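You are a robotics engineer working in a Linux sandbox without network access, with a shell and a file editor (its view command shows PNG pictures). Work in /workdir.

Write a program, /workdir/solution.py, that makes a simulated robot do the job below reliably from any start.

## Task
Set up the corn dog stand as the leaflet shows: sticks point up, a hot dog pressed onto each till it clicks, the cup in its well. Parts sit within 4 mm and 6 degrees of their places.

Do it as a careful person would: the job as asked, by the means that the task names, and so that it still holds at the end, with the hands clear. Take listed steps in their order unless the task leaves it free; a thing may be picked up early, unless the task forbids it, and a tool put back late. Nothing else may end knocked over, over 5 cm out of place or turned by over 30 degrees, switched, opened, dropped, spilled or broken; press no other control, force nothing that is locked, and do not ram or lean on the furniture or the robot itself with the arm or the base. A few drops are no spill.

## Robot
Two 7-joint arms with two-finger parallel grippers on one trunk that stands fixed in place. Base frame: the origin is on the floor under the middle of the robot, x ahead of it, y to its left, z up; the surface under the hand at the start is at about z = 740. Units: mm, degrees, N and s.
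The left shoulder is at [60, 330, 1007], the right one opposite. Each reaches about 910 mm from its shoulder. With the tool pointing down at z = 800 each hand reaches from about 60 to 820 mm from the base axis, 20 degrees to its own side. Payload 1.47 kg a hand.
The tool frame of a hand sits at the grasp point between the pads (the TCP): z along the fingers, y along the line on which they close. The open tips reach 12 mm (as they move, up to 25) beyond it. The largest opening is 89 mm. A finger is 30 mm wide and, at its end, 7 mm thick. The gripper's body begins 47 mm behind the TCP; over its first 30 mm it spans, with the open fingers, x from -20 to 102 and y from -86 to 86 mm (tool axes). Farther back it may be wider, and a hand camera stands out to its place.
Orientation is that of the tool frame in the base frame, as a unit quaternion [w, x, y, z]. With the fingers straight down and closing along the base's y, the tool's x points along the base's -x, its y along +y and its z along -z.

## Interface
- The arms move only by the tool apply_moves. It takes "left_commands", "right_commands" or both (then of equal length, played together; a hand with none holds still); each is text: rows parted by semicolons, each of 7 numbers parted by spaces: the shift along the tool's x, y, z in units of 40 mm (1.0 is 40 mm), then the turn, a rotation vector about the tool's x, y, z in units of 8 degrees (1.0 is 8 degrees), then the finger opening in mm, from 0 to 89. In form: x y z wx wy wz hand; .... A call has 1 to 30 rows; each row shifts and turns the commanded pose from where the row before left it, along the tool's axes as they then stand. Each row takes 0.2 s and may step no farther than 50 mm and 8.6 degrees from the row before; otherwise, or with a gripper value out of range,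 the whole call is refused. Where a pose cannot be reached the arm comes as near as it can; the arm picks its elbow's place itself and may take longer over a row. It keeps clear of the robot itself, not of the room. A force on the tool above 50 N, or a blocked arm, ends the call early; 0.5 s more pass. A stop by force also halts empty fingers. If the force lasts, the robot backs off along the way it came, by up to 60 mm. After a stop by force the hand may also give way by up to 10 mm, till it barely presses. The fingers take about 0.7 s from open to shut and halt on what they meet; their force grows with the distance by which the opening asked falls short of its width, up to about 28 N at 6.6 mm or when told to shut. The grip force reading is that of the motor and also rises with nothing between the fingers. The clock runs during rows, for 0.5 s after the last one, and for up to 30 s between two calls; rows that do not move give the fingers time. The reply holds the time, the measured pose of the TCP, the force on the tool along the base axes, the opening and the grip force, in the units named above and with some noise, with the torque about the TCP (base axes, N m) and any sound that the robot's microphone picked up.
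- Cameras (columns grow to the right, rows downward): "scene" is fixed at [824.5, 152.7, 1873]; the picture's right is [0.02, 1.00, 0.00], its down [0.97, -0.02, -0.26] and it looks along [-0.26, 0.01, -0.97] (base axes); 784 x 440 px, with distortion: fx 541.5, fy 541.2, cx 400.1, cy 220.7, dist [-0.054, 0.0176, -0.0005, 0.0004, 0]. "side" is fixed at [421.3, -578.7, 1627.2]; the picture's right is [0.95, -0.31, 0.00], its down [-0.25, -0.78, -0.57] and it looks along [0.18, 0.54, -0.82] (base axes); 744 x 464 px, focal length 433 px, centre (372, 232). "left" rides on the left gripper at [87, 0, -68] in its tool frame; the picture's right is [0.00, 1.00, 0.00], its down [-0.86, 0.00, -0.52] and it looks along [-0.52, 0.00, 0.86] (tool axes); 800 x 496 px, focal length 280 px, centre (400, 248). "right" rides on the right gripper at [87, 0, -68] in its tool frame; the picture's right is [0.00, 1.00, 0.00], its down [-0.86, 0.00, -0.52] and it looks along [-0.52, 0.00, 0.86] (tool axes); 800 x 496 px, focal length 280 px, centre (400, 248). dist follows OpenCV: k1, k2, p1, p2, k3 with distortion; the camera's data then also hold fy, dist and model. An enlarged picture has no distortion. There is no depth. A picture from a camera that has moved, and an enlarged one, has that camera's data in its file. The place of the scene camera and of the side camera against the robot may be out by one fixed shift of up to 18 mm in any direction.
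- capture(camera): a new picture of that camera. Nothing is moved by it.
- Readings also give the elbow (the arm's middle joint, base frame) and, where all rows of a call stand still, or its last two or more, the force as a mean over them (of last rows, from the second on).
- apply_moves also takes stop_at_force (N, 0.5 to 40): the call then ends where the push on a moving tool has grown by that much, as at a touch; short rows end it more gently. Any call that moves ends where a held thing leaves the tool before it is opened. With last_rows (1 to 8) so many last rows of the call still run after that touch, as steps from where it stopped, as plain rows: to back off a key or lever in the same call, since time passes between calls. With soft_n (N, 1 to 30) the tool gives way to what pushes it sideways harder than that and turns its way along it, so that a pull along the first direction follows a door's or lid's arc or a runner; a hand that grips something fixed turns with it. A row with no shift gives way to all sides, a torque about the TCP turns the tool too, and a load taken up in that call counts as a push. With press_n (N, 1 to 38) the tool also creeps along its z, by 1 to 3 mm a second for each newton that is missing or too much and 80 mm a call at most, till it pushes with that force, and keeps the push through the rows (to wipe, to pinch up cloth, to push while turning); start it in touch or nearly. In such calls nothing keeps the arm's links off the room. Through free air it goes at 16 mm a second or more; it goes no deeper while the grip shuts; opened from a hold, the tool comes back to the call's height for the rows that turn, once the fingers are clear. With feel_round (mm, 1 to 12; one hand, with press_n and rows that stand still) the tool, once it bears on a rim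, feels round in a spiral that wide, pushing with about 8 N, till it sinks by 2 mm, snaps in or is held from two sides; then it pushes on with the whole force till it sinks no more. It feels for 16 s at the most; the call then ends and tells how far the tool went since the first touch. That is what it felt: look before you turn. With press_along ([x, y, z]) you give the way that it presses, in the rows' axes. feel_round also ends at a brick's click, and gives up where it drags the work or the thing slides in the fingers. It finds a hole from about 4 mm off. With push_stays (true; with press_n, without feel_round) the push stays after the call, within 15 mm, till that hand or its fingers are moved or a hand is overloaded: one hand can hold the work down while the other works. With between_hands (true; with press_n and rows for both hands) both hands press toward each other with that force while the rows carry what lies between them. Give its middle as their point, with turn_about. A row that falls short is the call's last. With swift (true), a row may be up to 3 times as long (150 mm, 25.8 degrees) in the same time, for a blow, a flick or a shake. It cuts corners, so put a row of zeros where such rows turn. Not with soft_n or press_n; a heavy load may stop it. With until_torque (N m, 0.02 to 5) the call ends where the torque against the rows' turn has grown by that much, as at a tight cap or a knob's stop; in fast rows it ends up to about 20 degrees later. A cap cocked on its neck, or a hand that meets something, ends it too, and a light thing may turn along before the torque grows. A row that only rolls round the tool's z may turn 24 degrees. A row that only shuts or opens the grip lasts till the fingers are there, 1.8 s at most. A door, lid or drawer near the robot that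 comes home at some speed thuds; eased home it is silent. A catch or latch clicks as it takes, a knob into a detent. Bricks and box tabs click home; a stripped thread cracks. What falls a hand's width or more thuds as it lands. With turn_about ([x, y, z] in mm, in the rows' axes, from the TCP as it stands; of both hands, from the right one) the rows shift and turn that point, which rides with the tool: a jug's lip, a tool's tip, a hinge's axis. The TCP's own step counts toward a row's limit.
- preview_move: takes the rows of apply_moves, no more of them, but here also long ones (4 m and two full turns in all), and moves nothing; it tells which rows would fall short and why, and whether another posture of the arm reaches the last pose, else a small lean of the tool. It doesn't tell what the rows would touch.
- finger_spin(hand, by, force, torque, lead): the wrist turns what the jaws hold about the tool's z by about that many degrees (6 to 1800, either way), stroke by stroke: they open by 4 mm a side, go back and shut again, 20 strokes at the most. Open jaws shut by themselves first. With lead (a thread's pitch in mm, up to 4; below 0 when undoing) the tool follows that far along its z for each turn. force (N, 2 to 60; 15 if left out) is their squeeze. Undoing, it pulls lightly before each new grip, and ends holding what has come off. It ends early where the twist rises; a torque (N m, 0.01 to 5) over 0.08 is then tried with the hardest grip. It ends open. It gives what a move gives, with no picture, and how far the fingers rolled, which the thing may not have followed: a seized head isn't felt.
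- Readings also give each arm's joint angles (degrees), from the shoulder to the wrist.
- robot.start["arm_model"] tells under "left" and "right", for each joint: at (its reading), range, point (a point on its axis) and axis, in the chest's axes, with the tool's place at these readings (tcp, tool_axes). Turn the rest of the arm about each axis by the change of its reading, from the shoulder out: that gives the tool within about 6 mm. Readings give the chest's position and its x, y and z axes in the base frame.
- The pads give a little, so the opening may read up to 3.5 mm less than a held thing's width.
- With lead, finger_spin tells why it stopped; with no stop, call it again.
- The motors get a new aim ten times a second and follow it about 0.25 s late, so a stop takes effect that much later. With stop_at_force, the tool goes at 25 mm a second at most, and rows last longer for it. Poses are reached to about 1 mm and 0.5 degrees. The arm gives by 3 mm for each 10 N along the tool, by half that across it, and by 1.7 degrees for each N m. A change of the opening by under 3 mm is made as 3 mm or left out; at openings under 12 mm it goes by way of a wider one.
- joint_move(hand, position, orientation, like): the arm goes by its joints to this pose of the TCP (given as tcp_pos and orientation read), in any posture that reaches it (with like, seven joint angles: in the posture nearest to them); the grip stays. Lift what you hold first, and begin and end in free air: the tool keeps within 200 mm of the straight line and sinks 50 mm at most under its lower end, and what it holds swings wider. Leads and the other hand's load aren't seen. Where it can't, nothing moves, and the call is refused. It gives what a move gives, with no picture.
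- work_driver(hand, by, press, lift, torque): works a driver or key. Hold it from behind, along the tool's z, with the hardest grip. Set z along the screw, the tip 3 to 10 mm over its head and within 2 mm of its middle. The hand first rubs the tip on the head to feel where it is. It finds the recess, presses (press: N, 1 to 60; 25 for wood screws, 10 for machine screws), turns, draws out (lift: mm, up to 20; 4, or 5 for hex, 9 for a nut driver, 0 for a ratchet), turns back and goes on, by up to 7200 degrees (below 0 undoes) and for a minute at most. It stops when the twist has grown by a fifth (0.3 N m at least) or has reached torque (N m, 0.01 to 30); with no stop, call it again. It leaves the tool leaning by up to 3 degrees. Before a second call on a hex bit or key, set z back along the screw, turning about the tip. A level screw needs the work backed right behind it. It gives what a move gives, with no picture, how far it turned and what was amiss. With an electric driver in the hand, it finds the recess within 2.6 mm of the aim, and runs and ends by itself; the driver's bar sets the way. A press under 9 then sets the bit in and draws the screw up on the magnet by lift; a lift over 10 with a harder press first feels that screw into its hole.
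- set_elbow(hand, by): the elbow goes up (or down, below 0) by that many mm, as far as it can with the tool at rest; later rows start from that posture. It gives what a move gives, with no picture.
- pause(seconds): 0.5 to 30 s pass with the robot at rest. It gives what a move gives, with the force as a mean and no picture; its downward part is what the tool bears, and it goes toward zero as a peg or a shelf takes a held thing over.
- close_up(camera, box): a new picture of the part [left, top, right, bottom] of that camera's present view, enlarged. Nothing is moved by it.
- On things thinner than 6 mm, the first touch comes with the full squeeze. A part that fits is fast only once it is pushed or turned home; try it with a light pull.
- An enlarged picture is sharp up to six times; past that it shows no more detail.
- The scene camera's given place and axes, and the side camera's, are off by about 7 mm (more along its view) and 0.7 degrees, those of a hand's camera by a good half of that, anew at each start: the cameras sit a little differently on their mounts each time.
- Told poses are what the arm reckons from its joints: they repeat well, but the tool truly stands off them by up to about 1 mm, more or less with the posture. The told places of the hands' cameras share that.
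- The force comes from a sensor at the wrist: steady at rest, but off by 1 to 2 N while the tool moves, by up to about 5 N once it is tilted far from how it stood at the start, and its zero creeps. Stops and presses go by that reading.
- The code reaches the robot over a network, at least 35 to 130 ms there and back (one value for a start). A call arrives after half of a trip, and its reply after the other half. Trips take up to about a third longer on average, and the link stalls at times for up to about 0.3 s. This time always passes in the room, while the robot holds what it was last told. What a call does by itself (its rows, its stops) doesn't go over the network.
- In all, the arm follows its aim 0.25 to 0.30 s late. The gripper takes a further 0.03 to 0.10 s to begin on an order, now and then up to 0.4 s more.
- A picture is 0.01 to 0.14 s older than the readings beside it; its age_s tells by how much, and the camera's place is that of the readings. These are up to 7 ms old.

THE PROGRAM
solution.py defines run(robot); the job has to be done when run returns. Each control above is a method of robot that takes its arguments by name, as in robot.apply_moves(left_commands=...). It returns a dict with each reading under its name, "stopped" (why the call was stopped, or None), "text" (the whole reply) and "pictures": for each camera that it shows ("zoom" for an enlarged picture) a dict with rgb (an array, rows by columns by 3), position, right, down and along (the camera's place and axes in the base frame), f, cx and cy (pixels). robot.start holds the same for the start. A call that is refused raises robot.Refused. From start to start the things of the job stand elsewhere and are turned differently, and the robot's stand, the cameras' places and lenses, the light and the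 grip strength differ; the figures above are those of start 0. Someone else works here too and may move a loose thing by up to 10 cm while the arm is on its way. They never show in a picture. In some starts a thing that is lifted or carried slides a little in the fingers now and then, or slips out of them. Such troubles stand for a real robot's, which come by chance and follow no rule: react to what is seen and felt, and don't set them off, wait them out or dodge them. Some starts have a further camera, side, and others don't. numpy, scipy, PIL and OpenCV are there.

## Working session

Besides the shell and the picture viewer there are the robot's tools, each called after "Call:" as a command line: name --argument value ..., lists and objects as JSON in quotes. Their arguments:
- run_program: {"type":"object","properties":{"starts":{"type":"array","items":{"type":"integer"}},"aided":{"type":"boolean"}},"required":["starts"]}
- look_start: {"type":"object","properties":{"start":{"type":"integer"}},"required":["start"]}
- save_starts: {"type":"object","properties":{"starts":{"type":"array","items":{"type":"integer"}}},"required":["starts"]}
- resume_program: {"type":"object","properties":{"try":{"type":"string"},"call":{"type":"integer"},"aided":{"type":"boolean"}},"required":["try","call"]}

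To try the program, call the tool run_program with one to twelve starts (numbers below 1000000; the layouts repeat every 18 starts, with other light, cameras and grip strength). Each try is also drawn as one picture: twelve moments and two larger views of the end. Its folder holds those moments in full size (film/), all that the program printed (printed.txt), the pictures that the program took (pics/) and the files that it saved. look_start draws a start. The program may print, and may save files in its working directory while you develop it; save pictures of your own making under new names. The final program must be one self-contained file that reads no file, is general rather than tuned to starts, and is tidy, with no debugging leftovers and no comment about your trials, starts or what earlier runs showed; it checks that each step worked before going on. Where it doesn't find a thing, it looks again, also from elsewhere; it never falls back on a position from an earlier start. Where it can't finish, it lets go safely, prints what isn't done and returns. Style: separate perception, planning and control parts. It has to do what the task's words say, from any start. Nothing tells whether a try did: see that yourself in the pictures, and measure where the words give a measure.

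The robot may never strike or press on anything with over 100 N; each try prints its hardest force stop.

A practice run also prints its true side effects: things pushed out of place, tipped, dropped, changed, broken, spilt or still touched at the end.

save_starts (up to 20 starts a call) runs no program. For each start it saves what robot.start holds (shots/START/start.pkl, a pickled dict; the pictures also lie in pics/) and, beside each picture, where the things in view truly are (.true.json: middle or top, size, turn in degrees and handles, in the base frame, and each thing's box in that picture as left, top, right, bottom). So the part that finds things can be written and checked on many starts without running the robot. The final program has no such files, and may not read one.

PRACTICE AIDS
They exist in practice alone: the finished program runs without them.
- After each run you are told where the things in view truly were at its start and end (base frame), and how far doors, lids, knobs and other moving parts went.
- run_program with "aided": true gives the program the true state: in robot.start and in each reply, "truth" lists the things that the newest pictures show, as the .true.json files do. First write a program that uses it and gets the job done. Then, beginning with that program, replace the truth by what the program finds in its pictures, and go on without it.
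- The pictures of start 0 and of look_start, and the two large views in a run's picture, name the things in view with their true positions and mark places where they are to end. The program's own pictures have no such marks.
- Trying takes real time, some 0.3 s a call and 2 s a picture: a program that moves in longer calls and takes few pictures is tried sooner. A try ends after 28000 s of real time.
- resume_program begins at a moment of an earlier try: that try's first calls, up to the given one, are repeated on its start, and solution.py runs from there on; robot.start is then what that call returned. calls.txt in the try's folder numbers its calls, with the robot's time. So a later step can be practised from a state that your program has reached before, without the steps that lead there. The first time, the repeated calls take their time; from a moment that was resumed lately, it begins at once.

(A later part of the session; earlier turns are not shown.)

```bash
cd /workdir && wc -l src/*.py && cat src/a_head.py && cat src/f_job.py
```

```text
   291 src/a_head.py
   284 src/b_see.py
   213 src/b_see2.py
   305 src/b_see3.py
   203 src/c_plan.py
   466 src/d_plan2.py
   127 src/e_control.py
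   414 src/f_job.py
   332 src/g_job2.py
  2635 total
"""Set up the corn dog stand: six sticks into the block, a hot dog onto each, the cup into its well.

Units are mm, N and radians unless a name says otherwise; places are in the robot's base frame.
The file has five parts: geometry, perception, planning, control and the job itself.
"""
import contextlib
import copy
import enum
import itertools
from dataclasses import dataclass, field, replace

import cv2
import numpy as np
from scipy import ndimage
from scipy.optimize import least_squares
from scipy.spatial.transform import Rotation

# ======================================================================================
# Geometry: the parts' dimensions and small helpers
# ======================================================================================

UP = np.array([0.0, 0.0, 1.0])
HANDS = ("left", "right")
NOMINAL_TABLE_Z = 740.0
ARM_ERROR = 0.8       # how far a hand may truly stand off its reading, along each axis

BLOCK_SIZE = (360.0, 100.0, 36.0)
HOLES = range(6)
HOLE_OFFSETS = -155.0 + 46.0 * np.array(HOLES)  # along the block, from its middle toward the well
HOLE_RADIUS, HOLE_DEPTH, CHAMFER = 3.5, 30.0, 2.0
HOT_DOG_RISE = 56.5                           # of a hot dog's foot over the block, once it has clicked
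WELL_OFFSET, WELL_RADIUS, WELL_DEPTH = 137.0, 29.6, 24.0


@dataclass(frozen=True)
class Kind:
    """A kind of round part."""
    name: str
    radius: float
    length: float
    opening: float        # finger opening for taking it and for letting it go
    profile: tuple        # (distance from the foot, radius) along its outside

    def radius_at(self, distances):
        return np.interp(distances, *np.array(self.profile).T)


STICK = Kind("stick", 2.9, 150.0, 20.0, ((0, 2.6), (0.6, 2.9), (138, 2.9), (150, 0.8)))
HOT_DOG = Kind("hot dog", 10.8, 125.0, 30.0,
               ((0, 5.5), (0.4, 6.9), (1.6, 8.2), (3.5, 9.3), (5.9, 10.1), (8.7, 10.65), (11.8, 10.8),
                (114, 10.8), (116.8, 10.5), (119.5, 9.4), (121.8, 7.7), (123.5, 5.4), (124.6, 2.8), (125, 0)))
CUP = Kind("cup", 29.0, 130.0, 67.0, ((0, 29), (130, 29)))
CUP_MOUTH = 28.0                              # its inner radius
PLACES = {STICK: HOLES, HOT_DOG: HOLES, CUP: range(1)}      # the numbers of each kind's places in the stand


@dataclass(frozen=True)
class Tray:
    """A plate with two notched rails across which six parts lie."""
    length: float
    width: float
    plate: float          # thickness of the plate
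    rail_offset: float    # from the middle line to the middle of a rail
    rail_floor: float     # height of the rails
    rail_top: float       # height of the pegs on them
    part_height: float    # height of the axis of a part in its notches


STICK_REST = Tray(260.0, 110.0, 6.0, 42.0, 18.0, 22.0, 21.0)
RIBBED_BOARD = Tray(270.0, 140.0, 6.0, 38.0, 9.5, 21.0, 20.3)
TRAY_OF = {STICK: STICK_REST, HOT_DOG: RIBBED_BOARD}
RAIL_WIDTH = 10.0
NOTCH_OFFSETS = 43.0 * (np.arange(6) - 2.5)
LEAFLET_WIDTH, LEAFLET_DEPTH, LEAFLET_HEIGHT = 430.0, 160.0, 267.0
LEAFLET_SLANT = np.hypot(LEAFLET_DEPTH, LEAFLET_HEIGHT)


def other_hand(hand):
    return HANDS[hand == "left"]


def finger_reach(opening):
    """How far the fingertips stand beyond the TCP at the most; the fingers swing on links."""
    return np.sqrt(50.0 ** 2 - ((opening - 21.0) / 2) ** 2) - 25.0


def unit(vector):
    vector = np.asarray(vector, float)
    return vector / np.linalg.norm(vector, axis=-1, keepdims=True)


def heading(angle):
    return np.array([np.cos(angle), np.sin(angle), 0.0])


def bearing(vector):
    return float(np.arctan2(vector[1], vector[0]))


def turn(rotation_vector):
    return Rotation.from_rotvec(rotation_vector).as_matrix()


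def axes_from(z_axis, x_hint):
    """The rotation matrix with this z axis and its x axis nearest to the hint."""
    z = unit(z_axis)
    x = unit(np.asarray(x_hint, float) - z * np.dot(x_hint, z))
    return np.column_stack([x, np.cross(z, x), z])


def angle_between(a, b):
    return float(np.arccos(np.clip(np.dot(unit(a), unit(b)), -1.0, 1.0)))


def turn_between(axes, other):
    return float(np.arccos(np.clip((np.trace(axes.T @ other) - 1) / 2, -1.0, 1.0)))


def level(vector):
    return np.asarray(vector, float) * [1.0, 1.0, 0.0]


@dataclass(frozen=True, eq=False)
class Pose:
    """A frame: its origin and its axes as columns."""
    p: np.ndarray
    R: np.ndarray

    def to_base(self, points):
        return np.asarray(points, float) @ self.R.T + self.p

    def to_local(self, points):
        return (np.asarray(points, float) - self.p) @ self.R

    def shifted(self, shift):
        return Pose(self.p + shift, self.R)

    def __matmul__(self, other):
        return Pose(self.to_base(other.p), self.R @ other.R)

    def inverse(self):
        return Pose(-self.p @ self.R, self.R.T)


def flat_pose(x, y, z, yaw):
    return Pose(np.array([x, y, z], float), turn(UP * yaw))


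def lies_within(pose, size, point):
    return bool((np.abs(pose.to_local(point)[:2]) < np.array(size) / 2).all())


def leaflet_face(leaflet):
    """The middle of the leaflet's face: z up its slope, x toward its back."""
    slope = np.array([LEAFLET_DEPTH, 0.0, LEAFLET_HEIGHT])
    return leaflet @ Pose(slope / 2, axes_from(slope, [1, 0, 0]))


@dataclass(frozen=True, eq=False)
class Part:
    """A round part: its foot (the end that goes down) and the axis from there to its head."""
    kind: Kind
    foot: np.ndarray
    axis: np.ndarray
    girth: float = 1.0    # how thick it looks, against its kind; a squeezed hot dog is slimmer

    @staticmethod
    def about(kind, middle, axis):
        return Part(kind, middle - axis * kind.length / 2, axis)

    def at(self, distance):
        return self.foot + np.multiply.outer(distance, self.axis)

    @property
    def middle(self):
        return self.at(self.kind.length / 2)

    @property
    def head(self):
        return self.at(self.kind.length)

    @property
    def stands(self):
        return self.axis[2] > 0.95

    def moved(self, pose):
        return Part(self.kind, pose.to_base(self.foot), pose.R @ self.axis, self.girth)

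    def reversed(self):
        return Part(self.kind, self.head, -self.axis, self.girth)

    def gripped(self, tool):
        """The part as the closing fingers leave it: midway between the pads and along them."""
        distance, across = (tool.p - self.foot) @ self.axis, tool.R[:, 1]
        grip = self.at(distance) - across * ((self.at(distance) - tool.p) @ across)
        axis = unit(self.axis - across * (self.axis @ across))
        return Part(self.kind, grip - distance * axis, axis, 0.94 if self.kind is HOT_DOG else 1.0)

    def motion_to(self, other):
        """The least motion that lays this part onto the other."""
        axes = Rotation.align_vectors([other.axis], [self.axis])[0].as_matrix()
        return Pose(other.middle - axes @ self.middle, axes)

    def distance_to(self, other):
        return float(max(np.linalg.norm(self.foot - other.foot), np.linalg.norm(self.head - other.head)))

    def hides(self, eye, points, margin=0.7):
        """Which of the points lie behind the part, seen from the eye."""
        start, rays = eye - self.foot, points - eye
        height, climbs = start @ self.axis, rays @ self.axis + 1e-9
        start, rays = start - height * self.axis, rays - np.outer(climbs, self.axis)
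        a, b = (rays ** 2).sum(1) + 1e-9, rays @ start
        root = np.sqrt(np.maximum(b ** 2 - a * (start @ start - (self.kind.radius + margin) ** 2), 0.0))
        ends = (np.array([[-margin], [self.kind.length + margin]]) - height) / climbs
        return (np.maximum((-b - root) / a, ends.min(0)).clip(0.0)
                < np.minimum((-b + root) / a, ends.max(0)).clip(None, 1.0))


@dataclass
class Scene:
    """What is known of the table."""
    table_z: float = NOMINAL_TABLE_Z
    block: Pose = None                             # middle of the top face, x toward the well
    trays: dict = field(default_factory=dict)      # Tray -> Pose on the table, x along the rails
    leaflet: Pose = None                           # middle of its front foot, x toward its back
    loose: list = field(default_factory=list)      # the parts that lie or stand about
    stand: dict = field(default_factory=dict)      # (kind, number of a place) -> the part that stands there
    doubt: float = 0.0                             # how far off all of these places may be

    def goal(self, kind, number):
        """Where a part is to end."""
        offset = WELL_OFFSET if kind is CUP else HOLE_OFFSETS[number]
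        height = {STICK: -HOLE_DEPTH, HOT_DOG: HOT_DOG_RISE, CUP: -WELL_DEPTH}[kind]
        return Part(kind, self.block.to_base([offset, 0.0, height]), UP)

    def vacant(self, kind):
        return [number for number in PLACES[kind] if (kind, number) not in self.stand]

    def loose_of(self, kind):
        return [part for part in self.loose if part.kind is kind]

    def set_loose(self, kind, parts):
        self.loose = [part for part in self.loose if part.kind is not kind] + parts

    def parts(self):
        return [*self.loose, *self.stand.values()]

    def on_block(self, point):
        return lies_within(self.block, BLOCK_SIZE[:2], point)

    def tray_under(self, point):
        for tray, pose in self.trays.items():
            if lies_within(pose, (tray.length, tray.width), point):
                return tray
        return None

    def resting_height(self, kind, point):
        """How high the axis of a part is likely to be that lies at this place."""
        tray = self.tray_under(point)
        if tray and tray is TRAY_OF.get(kind):
            return self.table_z + tray.part_height
        return self.table_z + kind.radius + (tray.rail_top if tray else BLOCK_SIZE[2] * self.on_block(point))

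    def laid_to_rest(self, rod, eye):
        """A rod that seems to lie level on what is under it, put just there; it looks the same from the eye."""
        heights = [self.resting_height(rod.kind, rod.middle), self.table_z + rod.kind.radius]
        heights += [heights[1] + tray.plate for tray in [self.tray_under(rod.middle)] if tray]
        height = min(heights, key=lambda height: abs(height - rod.middle[2] + 2.0))
        if abs(rod.middle[2] - height) > 7.0 or abs(rod.axis[2]) > 0.06:
            return rod
        foot, head = (end + (eye - end) * (height - end[2]) / (eye[2] - end[2]) for end in (rod.foot, rod.head))
        return Part.about(rod.kind, (foot + head) / 2, unit(head - foot))

    def in_notch(self, part):
        if part.kind not in TRAY_OF:
            return False
        ends = self.trays[TRAY_OF[part.kind]].to_local([part.foot, part.head])
        return abs(ends[:, 1].mean()) < 30.0 and np.abs(ends[:, :1] - NOTCH_OFFSETS).max(0).min() < 9.0

    def move_block(self, pose):
        """Note that the block, with all that stands in it, is at this pose."""
        self.stand = {place: part.moved(pose @ self.block.inverse()) for place, part in self.stand.items()}
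        self.block = pose

    def move_tray(self, tray, pose):
        """Note that the tray, with all that lies on it, is at this pose."""
        if tray in self.trays:
            motion = pose @ self.trays[tray].inverse()
            self.loose = [part.moved(motion) if self.tray_under(part.middle) is tray else part
                          for part in self.loose]
        self.trays[tray] = pose


# ======================================================================================
# The job
# ======================================================================================

PARKED = np.radians([-42.4, -14.7, -3.1, 115.0, -0.8, 79.5, 134.9])    # either arm, out at its own side
HAND_FOR = {STICK: "left", HOT_DOG: "right", CUP: "right"}
TRIES = 6
TAPS = [(0.0, 0.0), (1.6, 0.0), (-1.6, 0.0), (0.0, 1.4), (0.0, -1.4), (3.4, 0.0), (-3.4, 0.0)]   # ahead, aside


class Unfinished(Exception):
    """The job can't be brought to its end."""


def oblique(direction, tilt):
    """The way down, tilted by so many degrees toward this level direction."""
    return np.sin(np.radians(tilt)) * unit(level(direction)) - np.cos(np.radians(tilt)) * UP


def looking(ways, weight=6.0, upright=None):
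    """A cost for a camera that looks none of these ways, or shows the upright direction across its picture."""
    def cost_of(camera):
        askew = 0.0 if upright is None else 1.5 * (camera.R[:, 0] @ upright) ** 2
        return weight * min(angle_between(camera.R[:, 2], way) for way in ways) ** 2 + askew

    return cost_of


def same_rod(rod, other):
    offset = rod.middle - other.middle
    return (np.linalg.norm(np.cross(offset, other.axis)) < 14.0 and np.linalg.norm(offset) < 60.0
            and abs(rod.axis @ other.axis) > 0.97)


def is_elsewhere(seen, known):
    """Does a rough look show a thing away from where it was known to be?"""
    return not known or np.linalg.norm(seen.p - known.p) > 16.0 or turn_between(aligned(seen, known).R, known.R) > 0.1


class Workplace:
    """The robot at its table: gets about, and finds out where things are."""

    def __init__(self, robot):
        self.arms = Arms(robot)
        self.cameras = Cameras(robot, self.arms)
        self.scene = Scene(doubt=150.0)
        self.planner = Planner(self.scene, self.arms.models, self.arms.posture)
        self.loads = {}            # hand -> the part in it, in its tool frame
        self.examined = {"stand"}  # what is known from close by: "block", "stand", the kinds of loose parts
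        self.pressed = set()       # the places of the hot dogs that are pressed home
        self.wary = False          # has the step in hand gone wrong time and again?

    # ---- getting about ------------------------------------------------------------

    def travel(self, hand, posture, pose=None):
        """Bring the arm to the posture through free air; out of a tight place and into one it goes straight."""
        arms, outfit = self.arms, (self.arms.width(hand), self.loads.get(hand))
        if way_out := self.planner.way_out(hand, arms.pose(hand), arms.posture(hand), *outfit):
            arms.move(hand, way_out.poses[0], stop_at=5.0)
        way_in = pose and self.planner.way_out(hand, pose, posture, *outfit)
        try:
            self.follow_path(hand, *((way_in.posture, way_in.poses[0]) if way_in else (posture, pose)))
        except NoWay as no_way:
            if np.abs(no_way.posture - PARKED).max() > 0.3:
                self.planner.shun(hand, no_way.posture)
            raise
        if way_in and not arms.move(hand, pose, stop_at=5.0):
            arms.move(hand, way_in.poses[0])
            raise Setback(f"the {hand} hand met something on its way")

    def follow_path(self, hand, posture, pose):
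        """Go by the joints to the posture; an empty hand may go by way of its parking place."""
< truncated lines 377-446 >
...ef survey(self):
        """Find the leaflet, the block, the trays and the cup, and note what has been moved."""
        scene, missing, views = self.scene, {"leaflet", "block", STICK_REST, RIBBED_BOARD}, []
        for view in self.overviews():
            views.append(view)
            if "leaflet" in missing and (leaflet := find_leaflet(view, scene.table_z)):
                scene.leaflet = leaflet
                missing.remove("leaflet")
            if scene.leaflet:
                view = view.without(leaflet_solid(scene.leaflet, 5.0))
            if "block" in missing and (block := find_block(view, scene.table_z)):
                missing.remove("block")
                if is_elsewhere(block, scene.block):
                    scene.move_block(aligned(block, scene.block))
                    self.examined.discard("block")
            for kind, tray in TRAY_OF.items():
                if tray in missing and (pose := find_tray(view, tray, scene.table_z)):
                    missing.remove(tray)
                    if is_elsewhere(pose, scene.trays.get(tray)):
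                        scene.move_tray(tray, aligned(pose, scene.trays.get(tray)))
                        self.examined.discard(kind)
            if not missing:
                return self.spot_cup(views)
        raise Unfinished("not all of the leaflet, the block and the two trays can be found")

    def likely_cups(self, view):
        scene = self.scene
        return [cup for cup in find_cups(view.without(leaflet_solid(scene.leaflet, -15.0)), scene.table_z)
                if not scene.on_block(cup.foot)]

    def likely_fallen_cups(self, view):
        scene = self.scene
        board = box_solid(scene.trays[RIBBED_BOARD], [RIBBED_BOARD.length + 10.0, RIBBED_BOARD.width + 10.0, 20.0])
        return find_fallen_cups(view, view.without(leaflet_solid(scene.leaflet, 8.0), board), scene.table_z)

    def spot_cup(self, views):
        """Note the loose cup's place if these views show it elsewhere."""
        cups = [cup for view in views if self.scene.vacant(CUP) for cup in self.likely_cups(view)]
        if cups and not any(cup.distance_to(known) < 16.0 for cup in cups for known in self.scene.loose_of(CUP)):
            self.scene.set_loose(CUP, cups[:1])
            self.examined.discard(CUP)

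    def get_bearings(self):
        """Survey the table, calibrate the cameras on the block, and measure the parts from close by."""
        self.survey()
        self.scene.doubt = min(self.scene.doubt, 35.0)
        for hand, kinds in (("right", (CUP, HOT_DOG)), ("left", (STICK,))):
            if hand not in self.cameras.calibrated:
                self.calibrate(hand)
            self.examine(*kinds)
        self.park(*HANDS)
        for name in self.cameras.fixed:
            view = self.cameras.look(name)
            if block := find_block(view, self.scene.table_z):
                self.cameras.fixed[name] = calibrate_fixed_camera(view, block, self.scene)
        self.survey()
        self.scene.doubt = 0.0

    def calibrate(self, hand):
        """Find how the camera truly sits on the hand, and the block with it."""
        scene, told, views = self.scene, self.cameras.mounts[hand], []

        def sameness(camera):
            alike = sum(np.exp(-(turn_between(camera.R, view.pose.R) / 1.1) ** 2) for view in views)
            return 4.0 * alike + 4.0 * (1.0 + camera.R[2, 2])

        for _ in range(4):
            views.append(self.look_at(hand, scene.block.p, 260.0, sameness))
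        rough_mount, support = calibrate_on_fingers(views, told, self.arms.width(hand))
        if support < 0.6:
            raise Setback(f"the {hand} camera doesn't show its fingers")
        views = [view.posed(view.pose @ told.inverse() @ rough_mount) for view in views]
        guesses = itertools.chain((find_block(view, scene.table_z) for view in views), [scene.block])
        found = next(filter(None, (calibrate_near(views, rough_mount, guess) for guess in guesses if guess)), None)
        if found is None:
            raise Setback("the block isn't seen alike from all sides")
        mount, block = found
        scene.table_z = block.p[2] - BLOCK_SIZE[2]
        scene.move_block(block)
        self.examined.add("block")
        self.cameras.mounts[hand] = mount
        self.cameras.calibrated.add(hand)

    # ---- things from close by -----------------------------------------------------

    def examine(self, *things):
        """Measure the block, the stand or the loose parts of a kind from close by, unless that is done already."""
        ways = {"block": self.examine_block, "stand": self.examine_stand, CUP: self.examine_cup,
                STICK: lambda: self.examine_rods(STICK), HOT_DOG: lambda: self.examine_rods(HOT_DOG)}
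        for thing in things:
            if thing not in self.examined:
                ways[thing]()
                self.examined.add(thing)

    def examine_block(self):
        scene = self.scene
        view = self.look_at(self.nearest_hand(scene.block.p, "right"), scene.block.p, 330.0,
                            looking([-UP], 3.0, scene.block.R[:, 1]))
        scene.move_block(aligned(find_block(view, scene.table_z) or scene.block, scene.block))
        self.locate_block(view)

    def block_in(self, view):
        """Where this view shows the block, close to where it is thought to be; None if it isn't there."""
        scene = self.scene
        guess = scene.block.shifted((scene.table_z + BLOCK_SIZE[2] - scene.block.p[2]) * UP)
        block, support = measure_block(self.among_parts(view), guess, scene.vacant(STICK))
        return block if support > 0.55 else None

    def locate_block(self, view):
        """Put the block where the arm that took this view reckons it, so that its small errors cancel."""
        block = self.block_in(view)
        if block is None:
            self.examined.discard("block")
            raise Setback("the block isn't where it was")
        self.scene.move_block(block)

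    def tied_to_block(self, view):
        """The view, posed so that it shows the block just where it is thought to be."""
        block = self.block_in(view)
        return view.posed(self.scene.block @ block.inverse() @ view.pose) if block else view

    def examine_stand(self):
        """Look at the stand from two sides: note how its parts lean, and which of them aren't there."""
        self.examine("block")
        scene = self.scene
        along, across = scene.block.R[:, 0], scene.block.R[:, 1]
        views = [self.look_at(self.nearest_hand(scene.block.p, "right"), scene.block.p + 90.0 * UP, 300.0,
                              looking([oblique(way * (across + skew * along), 55) for way in (1, -1)]))
                 for skew in (0.7, -0.7)]
        self.locate_block(views[-1])
        views = [self.tied_to_block(view) for view in views]
        for kind, number in list(scene.stand):
            if kind is STICK and (HOT_DOG, number) in scene.stand:
                continue
            if found := self.measure_placed(kind, number, views):
                scene.stand[kind, number] = found
            elif (kind, number) in self.pressed:
                print("A hot dog that has clicked can't be made out on its stick.")
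            else:
                del scene.stand[kind, number]
                self.examined.discard(kind)

    def measure_placed(self, kind, number, views):
        """The part that these views show in this place of the stand, or None."""
        scene, goal = self.scene, self.scene.goal(kind, number)
        views = [self.among_parts(view, but=scene.stand.get((kind, number))) for view in views]
        if kind is CUP:
            return measure_cup(views, goal, 5.0, floor=scene.block.p[2] + 1.0)
        return measure_standing(views, goal, scene.block)

    def examine_cup(self):
        for guess in self.cup_guesses():
            if cup := self.standing_cup(guess) if guess.stands else self.fallen_cup(guess):
                return self.scene.set_loose(CUP, [cup])
        raise Unfinished("the cup can't be found on the table")

    def cup_guesses(self):
        """Where the cup was, where it may stand, and where it may lie."""
        yield from self.scene.loose_of(CUP)
        views = []
        for view in self.overviews():
            views.append(view)
            yield from self.likely_cups(view)
        for view in views:
            yield from self.likely_fallen_cups(view)
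        board = self.scene.trays[RIBBED_BOARD]      # on this it doesn't stand out by its colour
        for way, offsets in enumerate(((0.0, -65.0, 65.0), NOTCH_OFFSETS)):
            yield from (Part.about(CUP, board.to_base([offset, 0.0, 35.0]), board.R[:, way]) for offset in offsets)

    def standing_cup(self, guess):
        """The cup that stands near this guess; None if there is none."""
        hand = self.nearest_hand(guess.foot, "right")
        if not self.face(hand, guess.head, 200.0, looking([-UP], 3.0)):
            return None
        view = self.cameras.look(hand)
        near = [cup for cup in self.likely_cups(view) if cup.distance_to(guess) < 130.0] + [guess]
        return next(filter(None, (measure_cup([view], cup, 10.0) for cup in near)), None)

    def fallen_cup(self, guess):
        """The cup that lies on its side near this guess; None if there is none."""
        hand = self.nearest_hand(guess.middle, "right")
        if not self.face(hand, guess.middle, 260.0, looking([-UP], upright=np.cross(UP, guess.axis))):
            return None
        top = self.cameras.look(hand)
        near = [cup for cup in self.likely_fallen_cups(top) if np.linalg.norm(cup.middle - guess.middle) < 130.0]
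        return self.measure_all_round(hand, top, [*near, guess][0], measure_fallen_cup)

    def examine_rods(self, kind):
        scene = self.scene
        found, strays = self.rods_on_tray(kind)
        further = (guess for view in self.overviews() for guess in self.likely_rods(view, kind, 0.25))
        guesses = itertools.chain(strays, further)
        while len(found) < len(scene.vacant(kind)) and (guess := next(guesses, None)):
            if not any(same_rod(guess, known) for known in found):
                rod = self.stray_rod(guess, found)
                if rod and not any(same_rod(rod, known) for known in found):
                    found.append(rod)
        scene.set_loose(kind, found)

    def likely_rods(self, view, kind, least):
        """What looks like a lying rod in this view, each put at the height at which it would rest."""
        scene, rods = self.scene, []
        standing = [part_solid(part, 4.0) for part in scene.stand.values()]
        view = view.without(leaflet_solid(scene.leaflet, 10.0), *standing)
        for score, rod in find_rods(view, kind, scene.table_z, scene.table_z + 18.0):
            rim_of_board = (kind is STICK and scene.tray_under(rod.middle) is RIBBED_BOARD
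                            and np.abs(rod.axis @ scene.trays[RIBBED_BOARD].R).max() > 0.995)
            if score > least and not rim_of_board:
                ray = rod.middle - view.pose.p
                rise = scene.resting_height(kind, rod.middle) - rod.middle[2]
                rods.append(Part(kind, rod.foot + ray * rise / ray[2], rod.axis))
        return rods

    def rods_on_tray(self, kind):
        """Measure the tray: the rods that lie in its notches, and what looks like others near by."""
        scene, tray = self.scene, TRAY_OF[kind]
        known = scene.trays[tray]
        hand = self.nearest_hand(known.p, HAND_FOR[kind])
        top = self.look_at(hand, known.p, 240.0, looking([-UP], upright=known.R[:, 1]))
        rough = find_tray(top.without(leaflet_solid(scene.leaflet, 10.0)), tray, scene.table_z)
        if rough is None:
            raise Setback(f"the tray with the {kind.name}s isn't where it was")
        scene.move_tray(tray, aligned(rough, known))
        guesses = sorted(self.likely_rods(top, kind, 0.3), key=lambda rod: np.linalg.norm(rod.middle - rough.p))
        bare = top.without(*(part_solid(guess, 5.0) for guess in guesses))
        scene.move_tray(tray, centred_on(measure_tray(bare, tray, scene.trays[tray]), guesses))
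        views, rods, strays = [top], [], []
        for guess in guesses:
            rod = scene.in_notch(guess) and measure_lying(top, guess, 20.0, either_way=True)
            if not rod:
                strays.append(guess)
            elif not any(same_rod(rod, other) for other in rods):
                rods.append(self.with_foot_first(hand, rod, views))
        return rods, strays

    def stray_rod(self, guess, known):
        """A rod other than the known ones that lies near this guess; None if there is none."""
        scene, kind = self.scene, guess.kind
        hand = self.nearest_hand(guess.middle, HAND_FOR[kind])
        if not self.face(hand, guess.middle, 240.0, looking([-UP], upright=np.cross(UP, guess.axis))):
            return None
        top = self.cameras.look(hand)
        near = [rod for rod in self.likely_rods(top, kind, 0.25)
                if np.linalg.norm(level(rod.middle - guess.middle)) < 110.0
                and not any(same_rod(rod, other) for other in known)]
        return self.measure_all_round(hand, top, near[0], measure_stray, known) if near else None

    def measure_all_round(self, hand, top, guess, measure, known=()):
        """The lying part that the top view shows at the guess, measured with views from its sides; or None."""
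        scene, views = self.scene, [top]
        solids = [part_solid(part, 2.0) for part in [*known, *scene.stand.values()]]
        sides = [oblique(turn(UP * yaw) @ guess.axis, 45) for yaw in np.radians([55, 125, 235, 305])]
        for _ in range(2):
            views.append(self.look_at(hand, guess.middle, 220.0, looking(sides, 12.0)))
            if part := measure([top.without(*solids), views[-1].without(*solids)], guess, scene.table_z):
                part = self.with_foot_first(hand, scene.laid_to_rest(part, top.pose.p), views)
                return scene.laid_to_rest(part, top.pose.p)
            sides = sorted(sides, key=lambda way: way @ views[-1].pose.R[:, 2])[:3]
        return None

    def with_foot_first(self, hand, rod, views):
        """The rod with its blunt or bored end as the foot; adds views to the list till that end is plain."""
        others = [part for part in self.scene.parts() if part.stands]
        evidence = sum(foot_evidence(view.among(others), rod) for view in views)
        for way in (1, -1):
            if abs(evidence) < 1.0:
                tilt, distance = (15, 170.0) if rod.kind is STICK else (58, 240.0)
                views.append(self.look_at(hand, rod.middle, distance, looking([oblique(way * rod.axis, tilt)], 20.0)))
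                evidence += foot_evidence(views[-1].among(others), rod)
        rod = rod if evidence > 0 else rod.reversed()
        return measure_lying(views[0], rod, 12.0) or rod
```

```bash
cd /workdir && cat src/g_job2.py
```

```text
class Job(Workplace):
    """Sets the parts in, one by one, and checks each step."""

    def do(self):
        self.persist(self.get_bearings)
        for _ in range(40):
            if not self.persist(self.do_next):
                return
        raise Unfinished("the parts don't stay in their places")

    def do_next(self):
        """Do the step that is due, the far places first; False if there is none."""
        self.examine("stand")
        for kind, number in self.scene.stand:
            if kind is HOT_DOG and (kind, number) not in self.pressed:
                self.press_home(number)
                return True
        for kind in (STICK, HOT_DOG, CUP):
            if vacant := self.scene.vacant(kind):
                shoulder = self.arms.models[HAND_FOR[kind]].points[0]
                self.set_in(kind, max(vacant, key=lambda n: np.linalg.norm(self.scene.goal(kind, n).foot - shoulder)))
                if not any(map(self.scene.vacant, PLACES)):
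                    self.examined.discard("stand")      # the finished stand is looked over once more
                return True
        return False

    def persist(self, step, *arguments):
        """Do the step; after a setback, empty the hands, look at the table again and do it anew."""
        for attempt in range(TRIES):
            self.wary = attempt in (3, 4)
            try:
                if attempt:
                    self.empty_hands()
                    self.survey()
                return step(*arguments)
            except Setback as setback:
                print(f"Setback: {setback}.")
        raise Unfinished("a step failed again and again")

    def set_in(self, kind, number):
        """Bring a part of this kind to its place."""
        hand = self.fetch(kind, number)
        for attempt, ahead in enumerate((0.0, 0.0, -2.5, 2.5)):
            stroke, view = self.bring_near(hand, number)
            found, steady = check_in_hand(view, self.held(hand), self.arms.pose(hand))
            side_views = [] if steady and not attempt else [self.look_from_side(hand)]
            if not side_views:
                self.hold(hand, found)
            elif self.measure_load(hand, view, *side_views) > 3.0:
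                stroke, view = self.bring_near(hand, number)
            if kind is HOT_DOG:
                is_in = self.press_on(hand, number, stroke, [view, *map(self.tied_to_block, side_views)], ahead)
            else:
                is_in = self.lower_in(hand, number, stroke)
            if is_in:
                return
        self.examined.discard("stand")
        raise Setback(f"the {kind.name} doesn't go in")

    # ---- what the hands hold --------------------------------------------------------

    def has_load(self, hand):
        width = 2 * self.loads[hand].kind.radius
        return abs(self.arms.width(hand) - width) < 1.2 + 0.12 * width

    def held(self, hand):
        """The part in this hand, in the base frame."""
        if not self.has_load(hand):
            raise Setback(f"the {self.loads[hand].kind.name} isn't in the fingers")
        return self.loads[hand].moved(self.arms.pose(hand))

    def hold(self, hand, part):
        self.loads[hand] = part.moved(self.arms.pose(hand).inverse())

    def let_go(self, hand, way_out):
        self.arms.fingers(hand, self.loads.pop(hand).kind.opening)
        self.arms.move(hand, self.arms.pose(hand).shifted(way_out))

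    def empty_hands(self):
        """Put down what the hands hold; a part that was lost over its place counts as there till that is seen."""
        for hand, load in list(self.loads.items()):
            if self.has_load(hand):
                self.put_aside(hand)
                continue
            tool = self.arms.pose(hand)
            self.let_go(hand, -Planner.BACK_OFF * tool.R[:, 2])
            self.examined.discard(load.kind)
            for number in self.scene.vacant(load.kind):
                goal = self.scene.goal(load.kind, number)
                if np.linalg.norm(level(tool.to_base(load.foot) - goal.foot)) < 20.0:
                    self.scene.stand[load.kind, number] = goal
                    self.examined.discard("stand")

    def put_aside(self, hand):
        """Put the held part down where it can be taken anew."""
        kind = self.loads[hand].kind
        self.park(other_hand(hand))
        stroke = self.begin(hand, lambda: self.planner.set_down(hand, self.loads[hand], None))
        if stroke is None:
            raise Unfinished(f"there is no place to put the {kind.name} down")
        _, above, down, away = stroke.poses
        self.arms.move(hand, above)
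        if self.arms.move(hand, down.shifted(8.0 * UP), stop_at=4.0):
            self.arms.move(hand, down.shifted(-8.0 * (kind is CUP) * UP), 2.0, stop_at=3.0)
        part = self.held(hand)
        self.let_go(hand, away.p - down.p)
        self.scene.loose.append(Part(CUP, level(part.foot) + self.scene.table_z * UP, UP) if part.stands else part)
        self.examined.discard(kind)

    # ---- taking ---------------------------------------------------------------------

    def either_hand(self, kind, plan):
        """The hand for which plan gives the better stroke, and that stroke or None."""
        usual = HAND_FOR[kind]
        self.park(other_hand(usual))
        stroke = plan(usual)
        if stroke is None or stroke.cost > 3.0:
            self.park(usual)
            other = plan(other_hand(usual))
            if other and (stroke is None or other.cost + 1.5 < stroke.cost):
                return other_hand(usual), other
        return usual, stroke

    def fetch(self, kind, number):
        """Take a part of this kind, first moving it to a better place if need be; gives the hand that holds it."""
        for _ in range(6):
            self.examine("block", kind)
            if hand := self.take_or_move(kind, self.scene.goal(kind, number)):
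                return hand
        raise Setback(f"the {kind.name} can't be taken so that it can be set in")

    def take_or_move(self, kind, goal):
        """Take a part so that it can be set in, and give the hand; or only move it to where that is easier."""
        parts = sorted(self.scene.loose_of(kind), key=lambda part: part.middle[0])
        if not parts:
            self.examined.discard(kind)
            raise Setback(f"no loose {kind.name} is to be seen")
        for in_notch in (False, True):      # strays first, while the stand leaves the most room
            group = [part for part in parts if self.scene.in_notch(part) == in_notch]
            for target, part in itertools.product((goal, None), group):
                hand, stroke = self.either_hand(kind, lambda hand: self.planner.transfer(hand, part, target))
                if stroke:
                    self.take(hand, part, stroke)
                    return hand if target else self.put_aside(hand)
            if any(self.dislodge(part) for part in group if not part.stands):
                return None
        raise Unfinished(f"neither hand can take a {kind.name}")

    def dislodge(self, rod):
        """Push a rod that can't be taken where it lies toward a place where it can; False if there is no way to."""
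        for shift in self.planner.escapes(rod):
            hand, stroke = self.either_hand(rod.kind, lambda hand: self.planner.shove(hand, rod, shift))
            if stroke:
                self.shove(hand, rod, stroke)
                return True
        return False

    def shove(self, hand, rod, stroke):
        arms, (hover, behind, pushed, lifted) = self.arms, stroke.poses
        self.park(other_hand(hand))
        arms.fingers(hand, 0.0)
        self.travel(hand, stroke.posture, hover)
        self.examined -= {rod.kind, "block"}
        feel = Planner.TOUCH_DOWN * UP * (rod.kind is STICK)
        if not (arms.move(hand, behind.shifted(6.0 * UP), stop_at=4.0)
                and arms.move(hand, behind.shifted(-feel), 1.0, stop_at=3.0)):
            behind = behind.shifted((arms.pose(hand).p[2] + 1.0 - behind.p[2]) * UP)
            arms.move(hand, behind, loaded=True)
        arms.move(hand, pushed.shifted((behind.p[2] - pushed.p[2]) * UP), 5.0, stop_at=4.0)
        arms.move(hand, arms.pose(hand).shifted(lifted.p - pushed.p))

    def take(self, hand, part, stroke):
        arms, kind = self.arms, part.kind
        self.park(other_hand(hand))
        arms.fingers(hand, 89.0 if part.stands else kind.opening)
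        self.travel(hand, stroke.posture, stroke.poses[0])
        view = self.cameras.look(hand)
        self.examined.discard(kind)      # till the part is safely in the fingers
        found = measure_cup([view], part, 5.0) if part.stands else measure_lying(view, part, 5.0)
        if not found or found.distance_to(part) > 6.0:
            raise Setback(f"the {kind.name} isn't where it was")
        hover, grasp, lifted = (part.motion_to(found) @ pose for pose in stroke.poses)
        arms.move(hand, hover)
        if not arms.move(hand, grasp, stop_at=4.0) and np.linalg.norm(arms.pose(hand).p - grasp.p) > 5.5:
            arms.move(hand, hover)
            raise Setback(f"the fingers met something on their way to the {kind.name}")
        arms.fingers(hand, 0.0)
        self.hold(hand, found.gripped(arms.pose(hand)))
        if not self.has_load(hand):
            self.let_go(hand, hover.p - grasp.p)
            raise Setback(f"the fingers missed the {kind.name}")
        self.examined.add(kind)
        self.scene.loose.remove(part)
        self.hold(hand, check_in_hand(self.cameras.look(hand), self.held(hand), arms.pose(hand))[0])
        arms.move(hand, lifted)
        self.held(hand)

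    # ---- carrying -------------------------------------------------------------------

    def bring_near(self, hand, number):
        """Carry the held part near to its place: the stroke that sets it in, and the view from there."""
        load = self.loads[hand]
        stroke = self.begin(hand, lambda: self.planner.set_down(hand, load, self.scene.goal(load.kind, number)))
        if stroke is None:
            raise Setback(f"the {load.kind.name} can't be set in as it is held")
        view = self.cameras.look(hand)
        self.locate_block(view)
        return stroke, view

    def look_from_side(self, hand):
        """The other hand's view of the part that this one holds."""
        across, helper = self.arms.pose(hand).R[:, 1], other_hand(hand)
        view = self.look_at(helper, self.held(hand).at(50.0), 230.0,
                            looking([oblique(way * across, 70) for way in (1, -1)]))
        self.park(helper)
        return view

    def measure_load(self, hand, own_view, side_view):
        """Note how the part sits in the hand; gives how far it has moved."""
        tool, part = self.arms.pose(hand), self.held(hand)
        side_view = self.tied_to_block(side_view).among(self.scene.parts())
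        if part.kind is STICK:      # it isn't to be mistaken for one that stands behind it
            side_view = side_view.without(*(part_solid(other, 1.5) for other in self.scene.stand.values()))
        found = measure_in_hand(own_view, side_view, part, tool)
        if found is None:
            raise Setback(f"the {part.kind.name} can't be made out in the fingers")
        self.hold(hand, found)
        return found.distance_to(part)

    # ---- setting in -----------------------------------------------------------------

    def lower_in(self, hand, number, stroke):
        """Lower the stick into its hole, or the cup into its well, feeling for the opening; True if it is in."""
        arms, kind = self.arms, self.loads[hand].kind
        goal, depth, direction = self.scene.goal(kind, number), ENGAGEMENT[kind], facing(stroke.poses[2])
        seated = pose_for(self.loads[hand], goal, direction)
        for ahead, aside in TAPS:
            trial = seated.shifted(ahead * direction + aside * np.cross(UP, direction))
            touched = (arms.move(hand, trial.shifted((depth + 5.0) * UP), 5.0, stop_at=4.0)
                       and not arms.move(hand, trial.shifted(-12.0 * UP), 2.5, stop_at=5.0))
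            if touched and self.held(hand).foot[2] < goal.foot[2] + depth - 15.0:
                self.let_go(hand, stroke.poses[3].p - stroke.poses[2].p)
                self.confirm(hand, kind, number)
                return True
            arms.move_to_height(hand, seated.p[2] + depth + (12.0 if touched else 20.0))
            if not touched:
                break
        return False

    def confirm(self, hand, kind, number):
        """See that the part that was let go stands in its place; if that isn't plain, the stand is looked over."""
        found = self.measure_placed(kind, number, [self.cameras.look(hand)])
        self.scene.stand[kind, number] = found or self.scene.goal(kind, number)
        if not found:
            self.examined.discard("stand")

    def press_on(self, hand, number, stroke, views, ahead):
        """Slip the hot dog over its stick's point and press it down; True if it is on the stick."""
        arms, scene, load = self.arms, self.scene, self.loads[hand]
        goal, stick, direction = scene.goal(HOT_DOG, number), scene.stand[STICK, number], facing(stroke.poses[2])
        seated = pose_for(load, goal, direction)
        above = seated.shifted((ENGAGEMENT[HOT_DOG] + 20.0) * UP)
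        views = [self.among_parts(view, but=stick) for view in views]
        arms.move(hand, above)
        views.append(self.among_parts(self.cameras.look(hand), but=stick))
        stick = measure_standing(views, scene.goal(STICK, number), scene.block) or stick
        on_point = pose_for(load, Part(HOT_DOG, stick.head + ahead * direction, UP), direction)
        clicks = arms.clicks
        is_down = (arms.move(hand, on_point.shifted(8.0 * UP), 5.0, stop_at=3.0)
                   and arms.move(hand, on_point.shifted(-16.0 * UP), 4.0, stop_at=3.0)
                   and not arms.move(hand, seated.shifted(-10.0 * UP), 4.0, stop_at=4.0)
                   and self.held(hand).foot[2] < goal.foot[2] + 30.0)
        push = (Push.CLICKED if arms.clicks > clicks
                else arms.push_till_click(hand, seated, (20.0, 28.0)) if is_down else Push.MET_NOTHING)
        if push is Push.MET_NOTHING:
            arms.move_to_height(hand, above.p[2])
            return False
        if push is Push.CLICKED:
            self.pressed.add((HOT_DOG, number))
        scene.stand[HOT_DOG, number] = goal
        arms.move(hand, seated.shifted((arms.pose(hand).p[2] + 1.5 - seated.p[2]) * UP), loaded=True)
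        self.let_go(hand, stroke.poses[3].p - stroke.poses[2].p)
        return True

    def press_home(self, number):
        """Press on the top of a hot dog that is on its stick but hasn't clicked."""
        self.examine("block")
        arms, known = self.arms, self.scene.stand[HOT_DOG, number]
        hand, stroke = self.either_hand(HOT_DOG, lambda hand: self.planner.top_press(hand, known))
        if stroke is None:
            raise Unfinished("a hot dog that hasn't clicked is out of reach")
        self.park(other_hand(hand))
        arms.fingers(hand, 0.0)
        self.travel(hand, stroke.posture, stroke.poses[0])
        self.locate_block(self.cameras.look(hand))
        _, above, touch = (known.motion_to(self.scene.stand[HOT_DOG, number]) @ pose for pose in stroke.poses)
        arms.move(hand, above)
        touched = not arms.move(hand, touch.shifted(-12.0 * UP), 2.5, stop_at=4.0)
        push = arms.push_till_click(hand, touch, (20.0, 28.0, 34.0)) if touched else Push.MET_NOTHING
        arms.move_to_height(hand, above.p[2])
        if push is Push.MET_NOTHING:
            self.examined.discard("stand")
            raise Setback("the fingers didn't come down on the hot dog")
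        if push is Push.RESISTED:
            print("A hot dog is pressed down as hard as is safe, but no click was heard.")
        self.pressed.add((HOT_DOG, number))

    # ---- the end --------------------------------------------------------------------

    def withdraw(self):
        self.empty_hands()
        self.park(*HANDS)

    def undone(self):
        counts = [f"{len(self.scene.vacant(kind))} {kind.name}(s)" for kind in PLACES]
        unpressed = sum(place[0] is HOT_DOG and place not in self.pressed for place in self.scene.stand)
        return f"Not set in: {', '.join(counts)}; not pressed home: {unpressed} hot dog(s)"


def run(robot):
    job = Job(robot)
    try:
        job.do()
        print("The stand is set up.")
    except (Unfinished, robot.Refused) as reason:
        print(f"Not finished: {reason}. {job.undone()}.")
    try:
        job.withdraw()
    except (Setback, Unfinished, robot.Refused) as reason:
        print(f"The hands couldn't be drawn clear: {reason}.")
```

```bash
cd /workdir && sed -n 52,135p src/f_job.py; cat src/e_control.py
```

```text
        self.pressed = set()       # the places of the hot dogs that are pressed home
        self.wary = False          # has the step in hand gone wrong time and again?

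    # ---- getting about ------------------------------------------------------------

    def travel(self, hand, posture, pose=None):
        """Bring the arm to the posture through free air; out of a tight place and into one it goes straight."""
        arms, outfit = self.arms, (self.arms.width(hand), self.loads.get(hand))
        if way_out := self.planner.way_out(hand, arms.pose(hand), arms.posture(hand), *outfit):
            arms.move(hand, way_out.poses[0], stop_at=5.0)
        way_in = pose and self.planner.way_out(hand, pose, posture, *outfit)
        try:
            self.follow_path(hand, *((way_in.posture, way_in.poses[0]) if way_in else (posture, pose)))
        except NoWay as no_way:
            if np.abs(no_way.posture - PARKED).max() > 0.3:
                self.planner.shun(hand, no_way.posture)
            raise
        if way_in and not arms.move(hand, pose, stop_at=5.0):
            arms.move(hand, way_in.poses[0])
            raise Setback(f"the {hand} hand met something on its way")

    def follow_path(self, hand, posture, pose):
        """Go by the joints to the posture; an empty hand may go by way of its parking place."""
        def path_to(goal):
            return self.planner.path(hand, goal, self.arms.width(hand), self.loads.get(hand))

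        path = path_to(posture)
        if path is None and hand not in self.loads:
            for step in path_to(PARKED) or []:
                self.arms.swing(hand, step)
            path = path_to(posture)
        if path is None:
            raise NoWay(hand, posture)
        for step in path[:-1]:
            self.arms.swing(hand, step)
        self.arms.swing(hand, path[-1], pose)

    def begin(self, hand, plan):
        """Bring the hand to the start of the stroke that plan gives, planning anew if there is no way there."""
        for _ in range(3):
            stroke = plan()
            with contextlib.suppress(NoWay):
                if stroke:
                    self.travel(hand, stroke.posture, stroke.poses[0])
                return stroke
        return None

    def park(self, *hands):
        for hand in hands:
            parked = self.arms.models[hand].pose(PARKED)
            if hand not in self.loads and np.linalg.norm(self.arms.pose(hand).p - parked.p) > 15.0:
                self.travel(hand, PARKED)

    def face(self, hand, target, distance, cost_of):
        """Turn the camera of this empty hand on the target; False if there is nowhere to look from."""
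        self.park(other_hand(hand))
        mount = self.cameras.mounts[hand]
        stroke = self.begin(hand, lambda: self.planner.viewpoint(hand, mount, target, distance, cost_of))
        self.arms.fingers(hand, 89.0 if stroke else self.arms.opening[hand])
        return stroke is not None

    def look_at(self, hand, target, distance, cost_of):
        if not self.face(hand, target, distance, cost_of):
            raise Setback(f"the {hand} hand has nowhere to look from")
        return self.cameras.look(hand)

    def nearest_hand(self, place, usual):
        far_over = place[1] * (1.0 if usual == "left" else -1.0) < -120.0
        return other_hand(usual) if far_over and other_hand(usual) in self.cameras.calibrated else usual

    def among_parts(self, view, but=None):
        """The view, with the known parts hiding what lies behind them."""
        return view.among([part for part in self.scene.parts() if part is not but]
                          + [load.moved(self.arms.pose(hand)) for hand, load in self.loads.items()])

    # ---- the whole table ----------------------------------------------------------

    def overviews(self):
        """Views of the table from many places; the fixed cameras' come first, unless they may have misled."""
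        def fixed_views():
            for camera in self.cameras.fixed:
                self.park(*HANDS)
                yield self.cameras.look(camera)



# ======================================================================================
# Control: the arms and the cameras
# ======================================================================================

class Setback(Exception):
    """A step didn't work; the job looks at the table again and tries anew."""


class NoWay(Setback):
    """An arm can't get to a posture."""

    def __init__(self, hand, posture):
        super().__init__(f"the {hand} arm finds no way")
        self.posture = posture


Push = enum.Enum("Push", "CLICKED RESISTED MET_NOTHING")


class Arms:
    """Moves the hands and keeps their latest readings."""

    ROW_TURN = np.radians(5.0)
    GIVE = 1.2          # how far the aim has to go beyond a touch for each newton, at the most

    def __init__(self, robot):
        self.robot, self.readings = robot, dict(robot.start)
        chest = Pose(np.array(robot.start["chest position"], float), np.array(robot.start["chest axes"], float).T)
        self.models = {hand: ArmModel(robot.start["arm_model"][hand], chest) for hand in HANDS}
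        self.opening = {hand: 89.0 for hand in HANDS}
        self.aim = {hand: self.pose(hand) for hand in HANDS}     # under load a hand stands off its aim
        self.clicks = 0

    def note(self, reply):
        self.readings.update(reply)
        self.clicks += any(sound in str(reply.get("heard")) for sound in ("snap", "click"))
        return reply

    def pose(self, hand):
        w, x, y, z = self.readings[f"{hand}_orientation"]
        return Pose(np.array(self.readings[f"{hand}_tcp_pos"], float), Rotation.from_quat([x, y, z, w]).as_matrix())

    def posture(self, hand):
        return np.radians(self.readings[f"{hand}_joint angles"])

    def width(self, hand):
        return self.readings[f"{hand}_width"]

    def _rows(self, hand, steps, **options):
        rows = np.column_stack([steps[:, :3] / 40.0, np.degrees(steps[:, 3:]) / 8.0,
                                np.full(len(steps), self.opening[hand])])
        commands = ";".join(" ".join(f"{value:.5f}" for value in row) for row in rows)
        return self.note(self.robot.apply_moves(**{f"{hand}_commands": commands}, **options))

    def fingers(self, hand, opening):
        if opening != self.opening[hand]:
            self.opening[hand] = opening
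            self._rows(hand, np.zeros((2, 6)))

    def move(self, hand, goal, step=12.0, stop_at=None, loaded=False):
        """Go straight to the goal, or till the push has grown by stop_at; True if the hand got there."""
        start = self.aim[hand] if loaded else self.pose(hand)
        shift, twist = goal.p - start.p, Rotation.from_matrix(start.R.T @ goal.R).as_rotvec()
        count = int(np.clip(np.ceil(max(np.linalg.norm(shift) / step, np.linalg.norm(twist) / self.ROW_TURN)), 1, 30))
        steps = np.array([[*(shift @ start.R @ turn(twist * row / count)), *twist] for row in range(count)]) / count
        reply = self._rows(hand, steps, **({"stop_at_force": stop_at} if stop_at else {}))
        self.aim[hand] = self.pose(hand) if reply["stopped"] else goal
        return not reply["stopped"]

    def move_to_height(self, hand, z, **options):
        """Go straight up or down from where the hand is aimed."""
        return self.move(hand, self.aim[hand].shifted((z - self.aim[hand].p[2]) * UP), loaded=True, **options)

    def push_till_click(self, hand, seat, forces):
        """From a touch, push down past the seat with each of these forces in turn till a click is heard."""
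        clicks = self.clicks
        for force in forces:
            depth = min(self.pose(hand).p[2], seat.p[2]) - self.GIVE * force
            went_on = self.move_to_height(hand, depth, step=2.0, stop_at=force)
            if self.clicks > clicks:
                return Push.CLICKED
            if went_on and self.readings[f"{hand}_force"][2] < 5.0:
                return Push.MET_NOTHING
        return Push.RESISTED

    def swing(self, hand, posture, pose=None, splits=3):
        """Go by the joints to the posture; a move that is refused is made in two halves."""
        pose = pose or self.models[hand].pose(posture)
        x, y, z, w = Rotation.from_matrix(pose.R).as_quat().tolist()
        try:
            reply = self.note(self.robot.joint_move(hand=hand, position=pose.p.tolist(), orientation=[w, x, y, z],
                                                    like=np.degrees(posture).tolist()))
        except self.robot.Refused as refusal:
            if not splits:
                raise NoWay(hand, posture) from refusal
            self.swing(hand, (self.posture(hand) + posture) / 2, None, splits - 1)
            self.swing(hand, posture, pose, splits - 1)
            return
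        self.aim[hand] = self.pose(hand)
        if reply["stopped"]:
            raise Setback(f"the {hand} arm was stopped on its way ({reply['stopped']})")


class Cameras:
    """Takes pictures, with the robot's own parts left out of them."""

    def __init__(self, robot, arms):
        self.robot, self.arms = robot, arms
        pictures = robot.start["pictures"]
        self.fixed = {name: told_pose(pictures[name]) for name in ("scene", "side") if name in pictures}
        self.mounts = {hand: arms.pose(hand).inverse() @ told_pose(pictures[hand]) for hand in HANDS}
        self.calibrated = set()

    def look(self, camera):
        picture = self.arms.note(self.robot.capture(camera=camera))["pictures"][camera]
        pose = self.fixed.get(camera) or self.arms.pose(camera) @ self.mounts[camera]
        solids = []
        for hand in HANDS:
            centres, radii = hand_balls(self.arms.width(hand))
            margin = 0.5 if camera == hand and hand in self.calibrated else 5.0
            solids += list(ball_solids(self.arms.pose(hand).to_base(centres), radii + margin))
            if camera != hand:
                links, radii = self.arms.models[hand].link_balls(self.arms.posture(hand))
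                solids += list(ball_solids(links[0], radii))
        return View(picture, pose).without(*solids)
```

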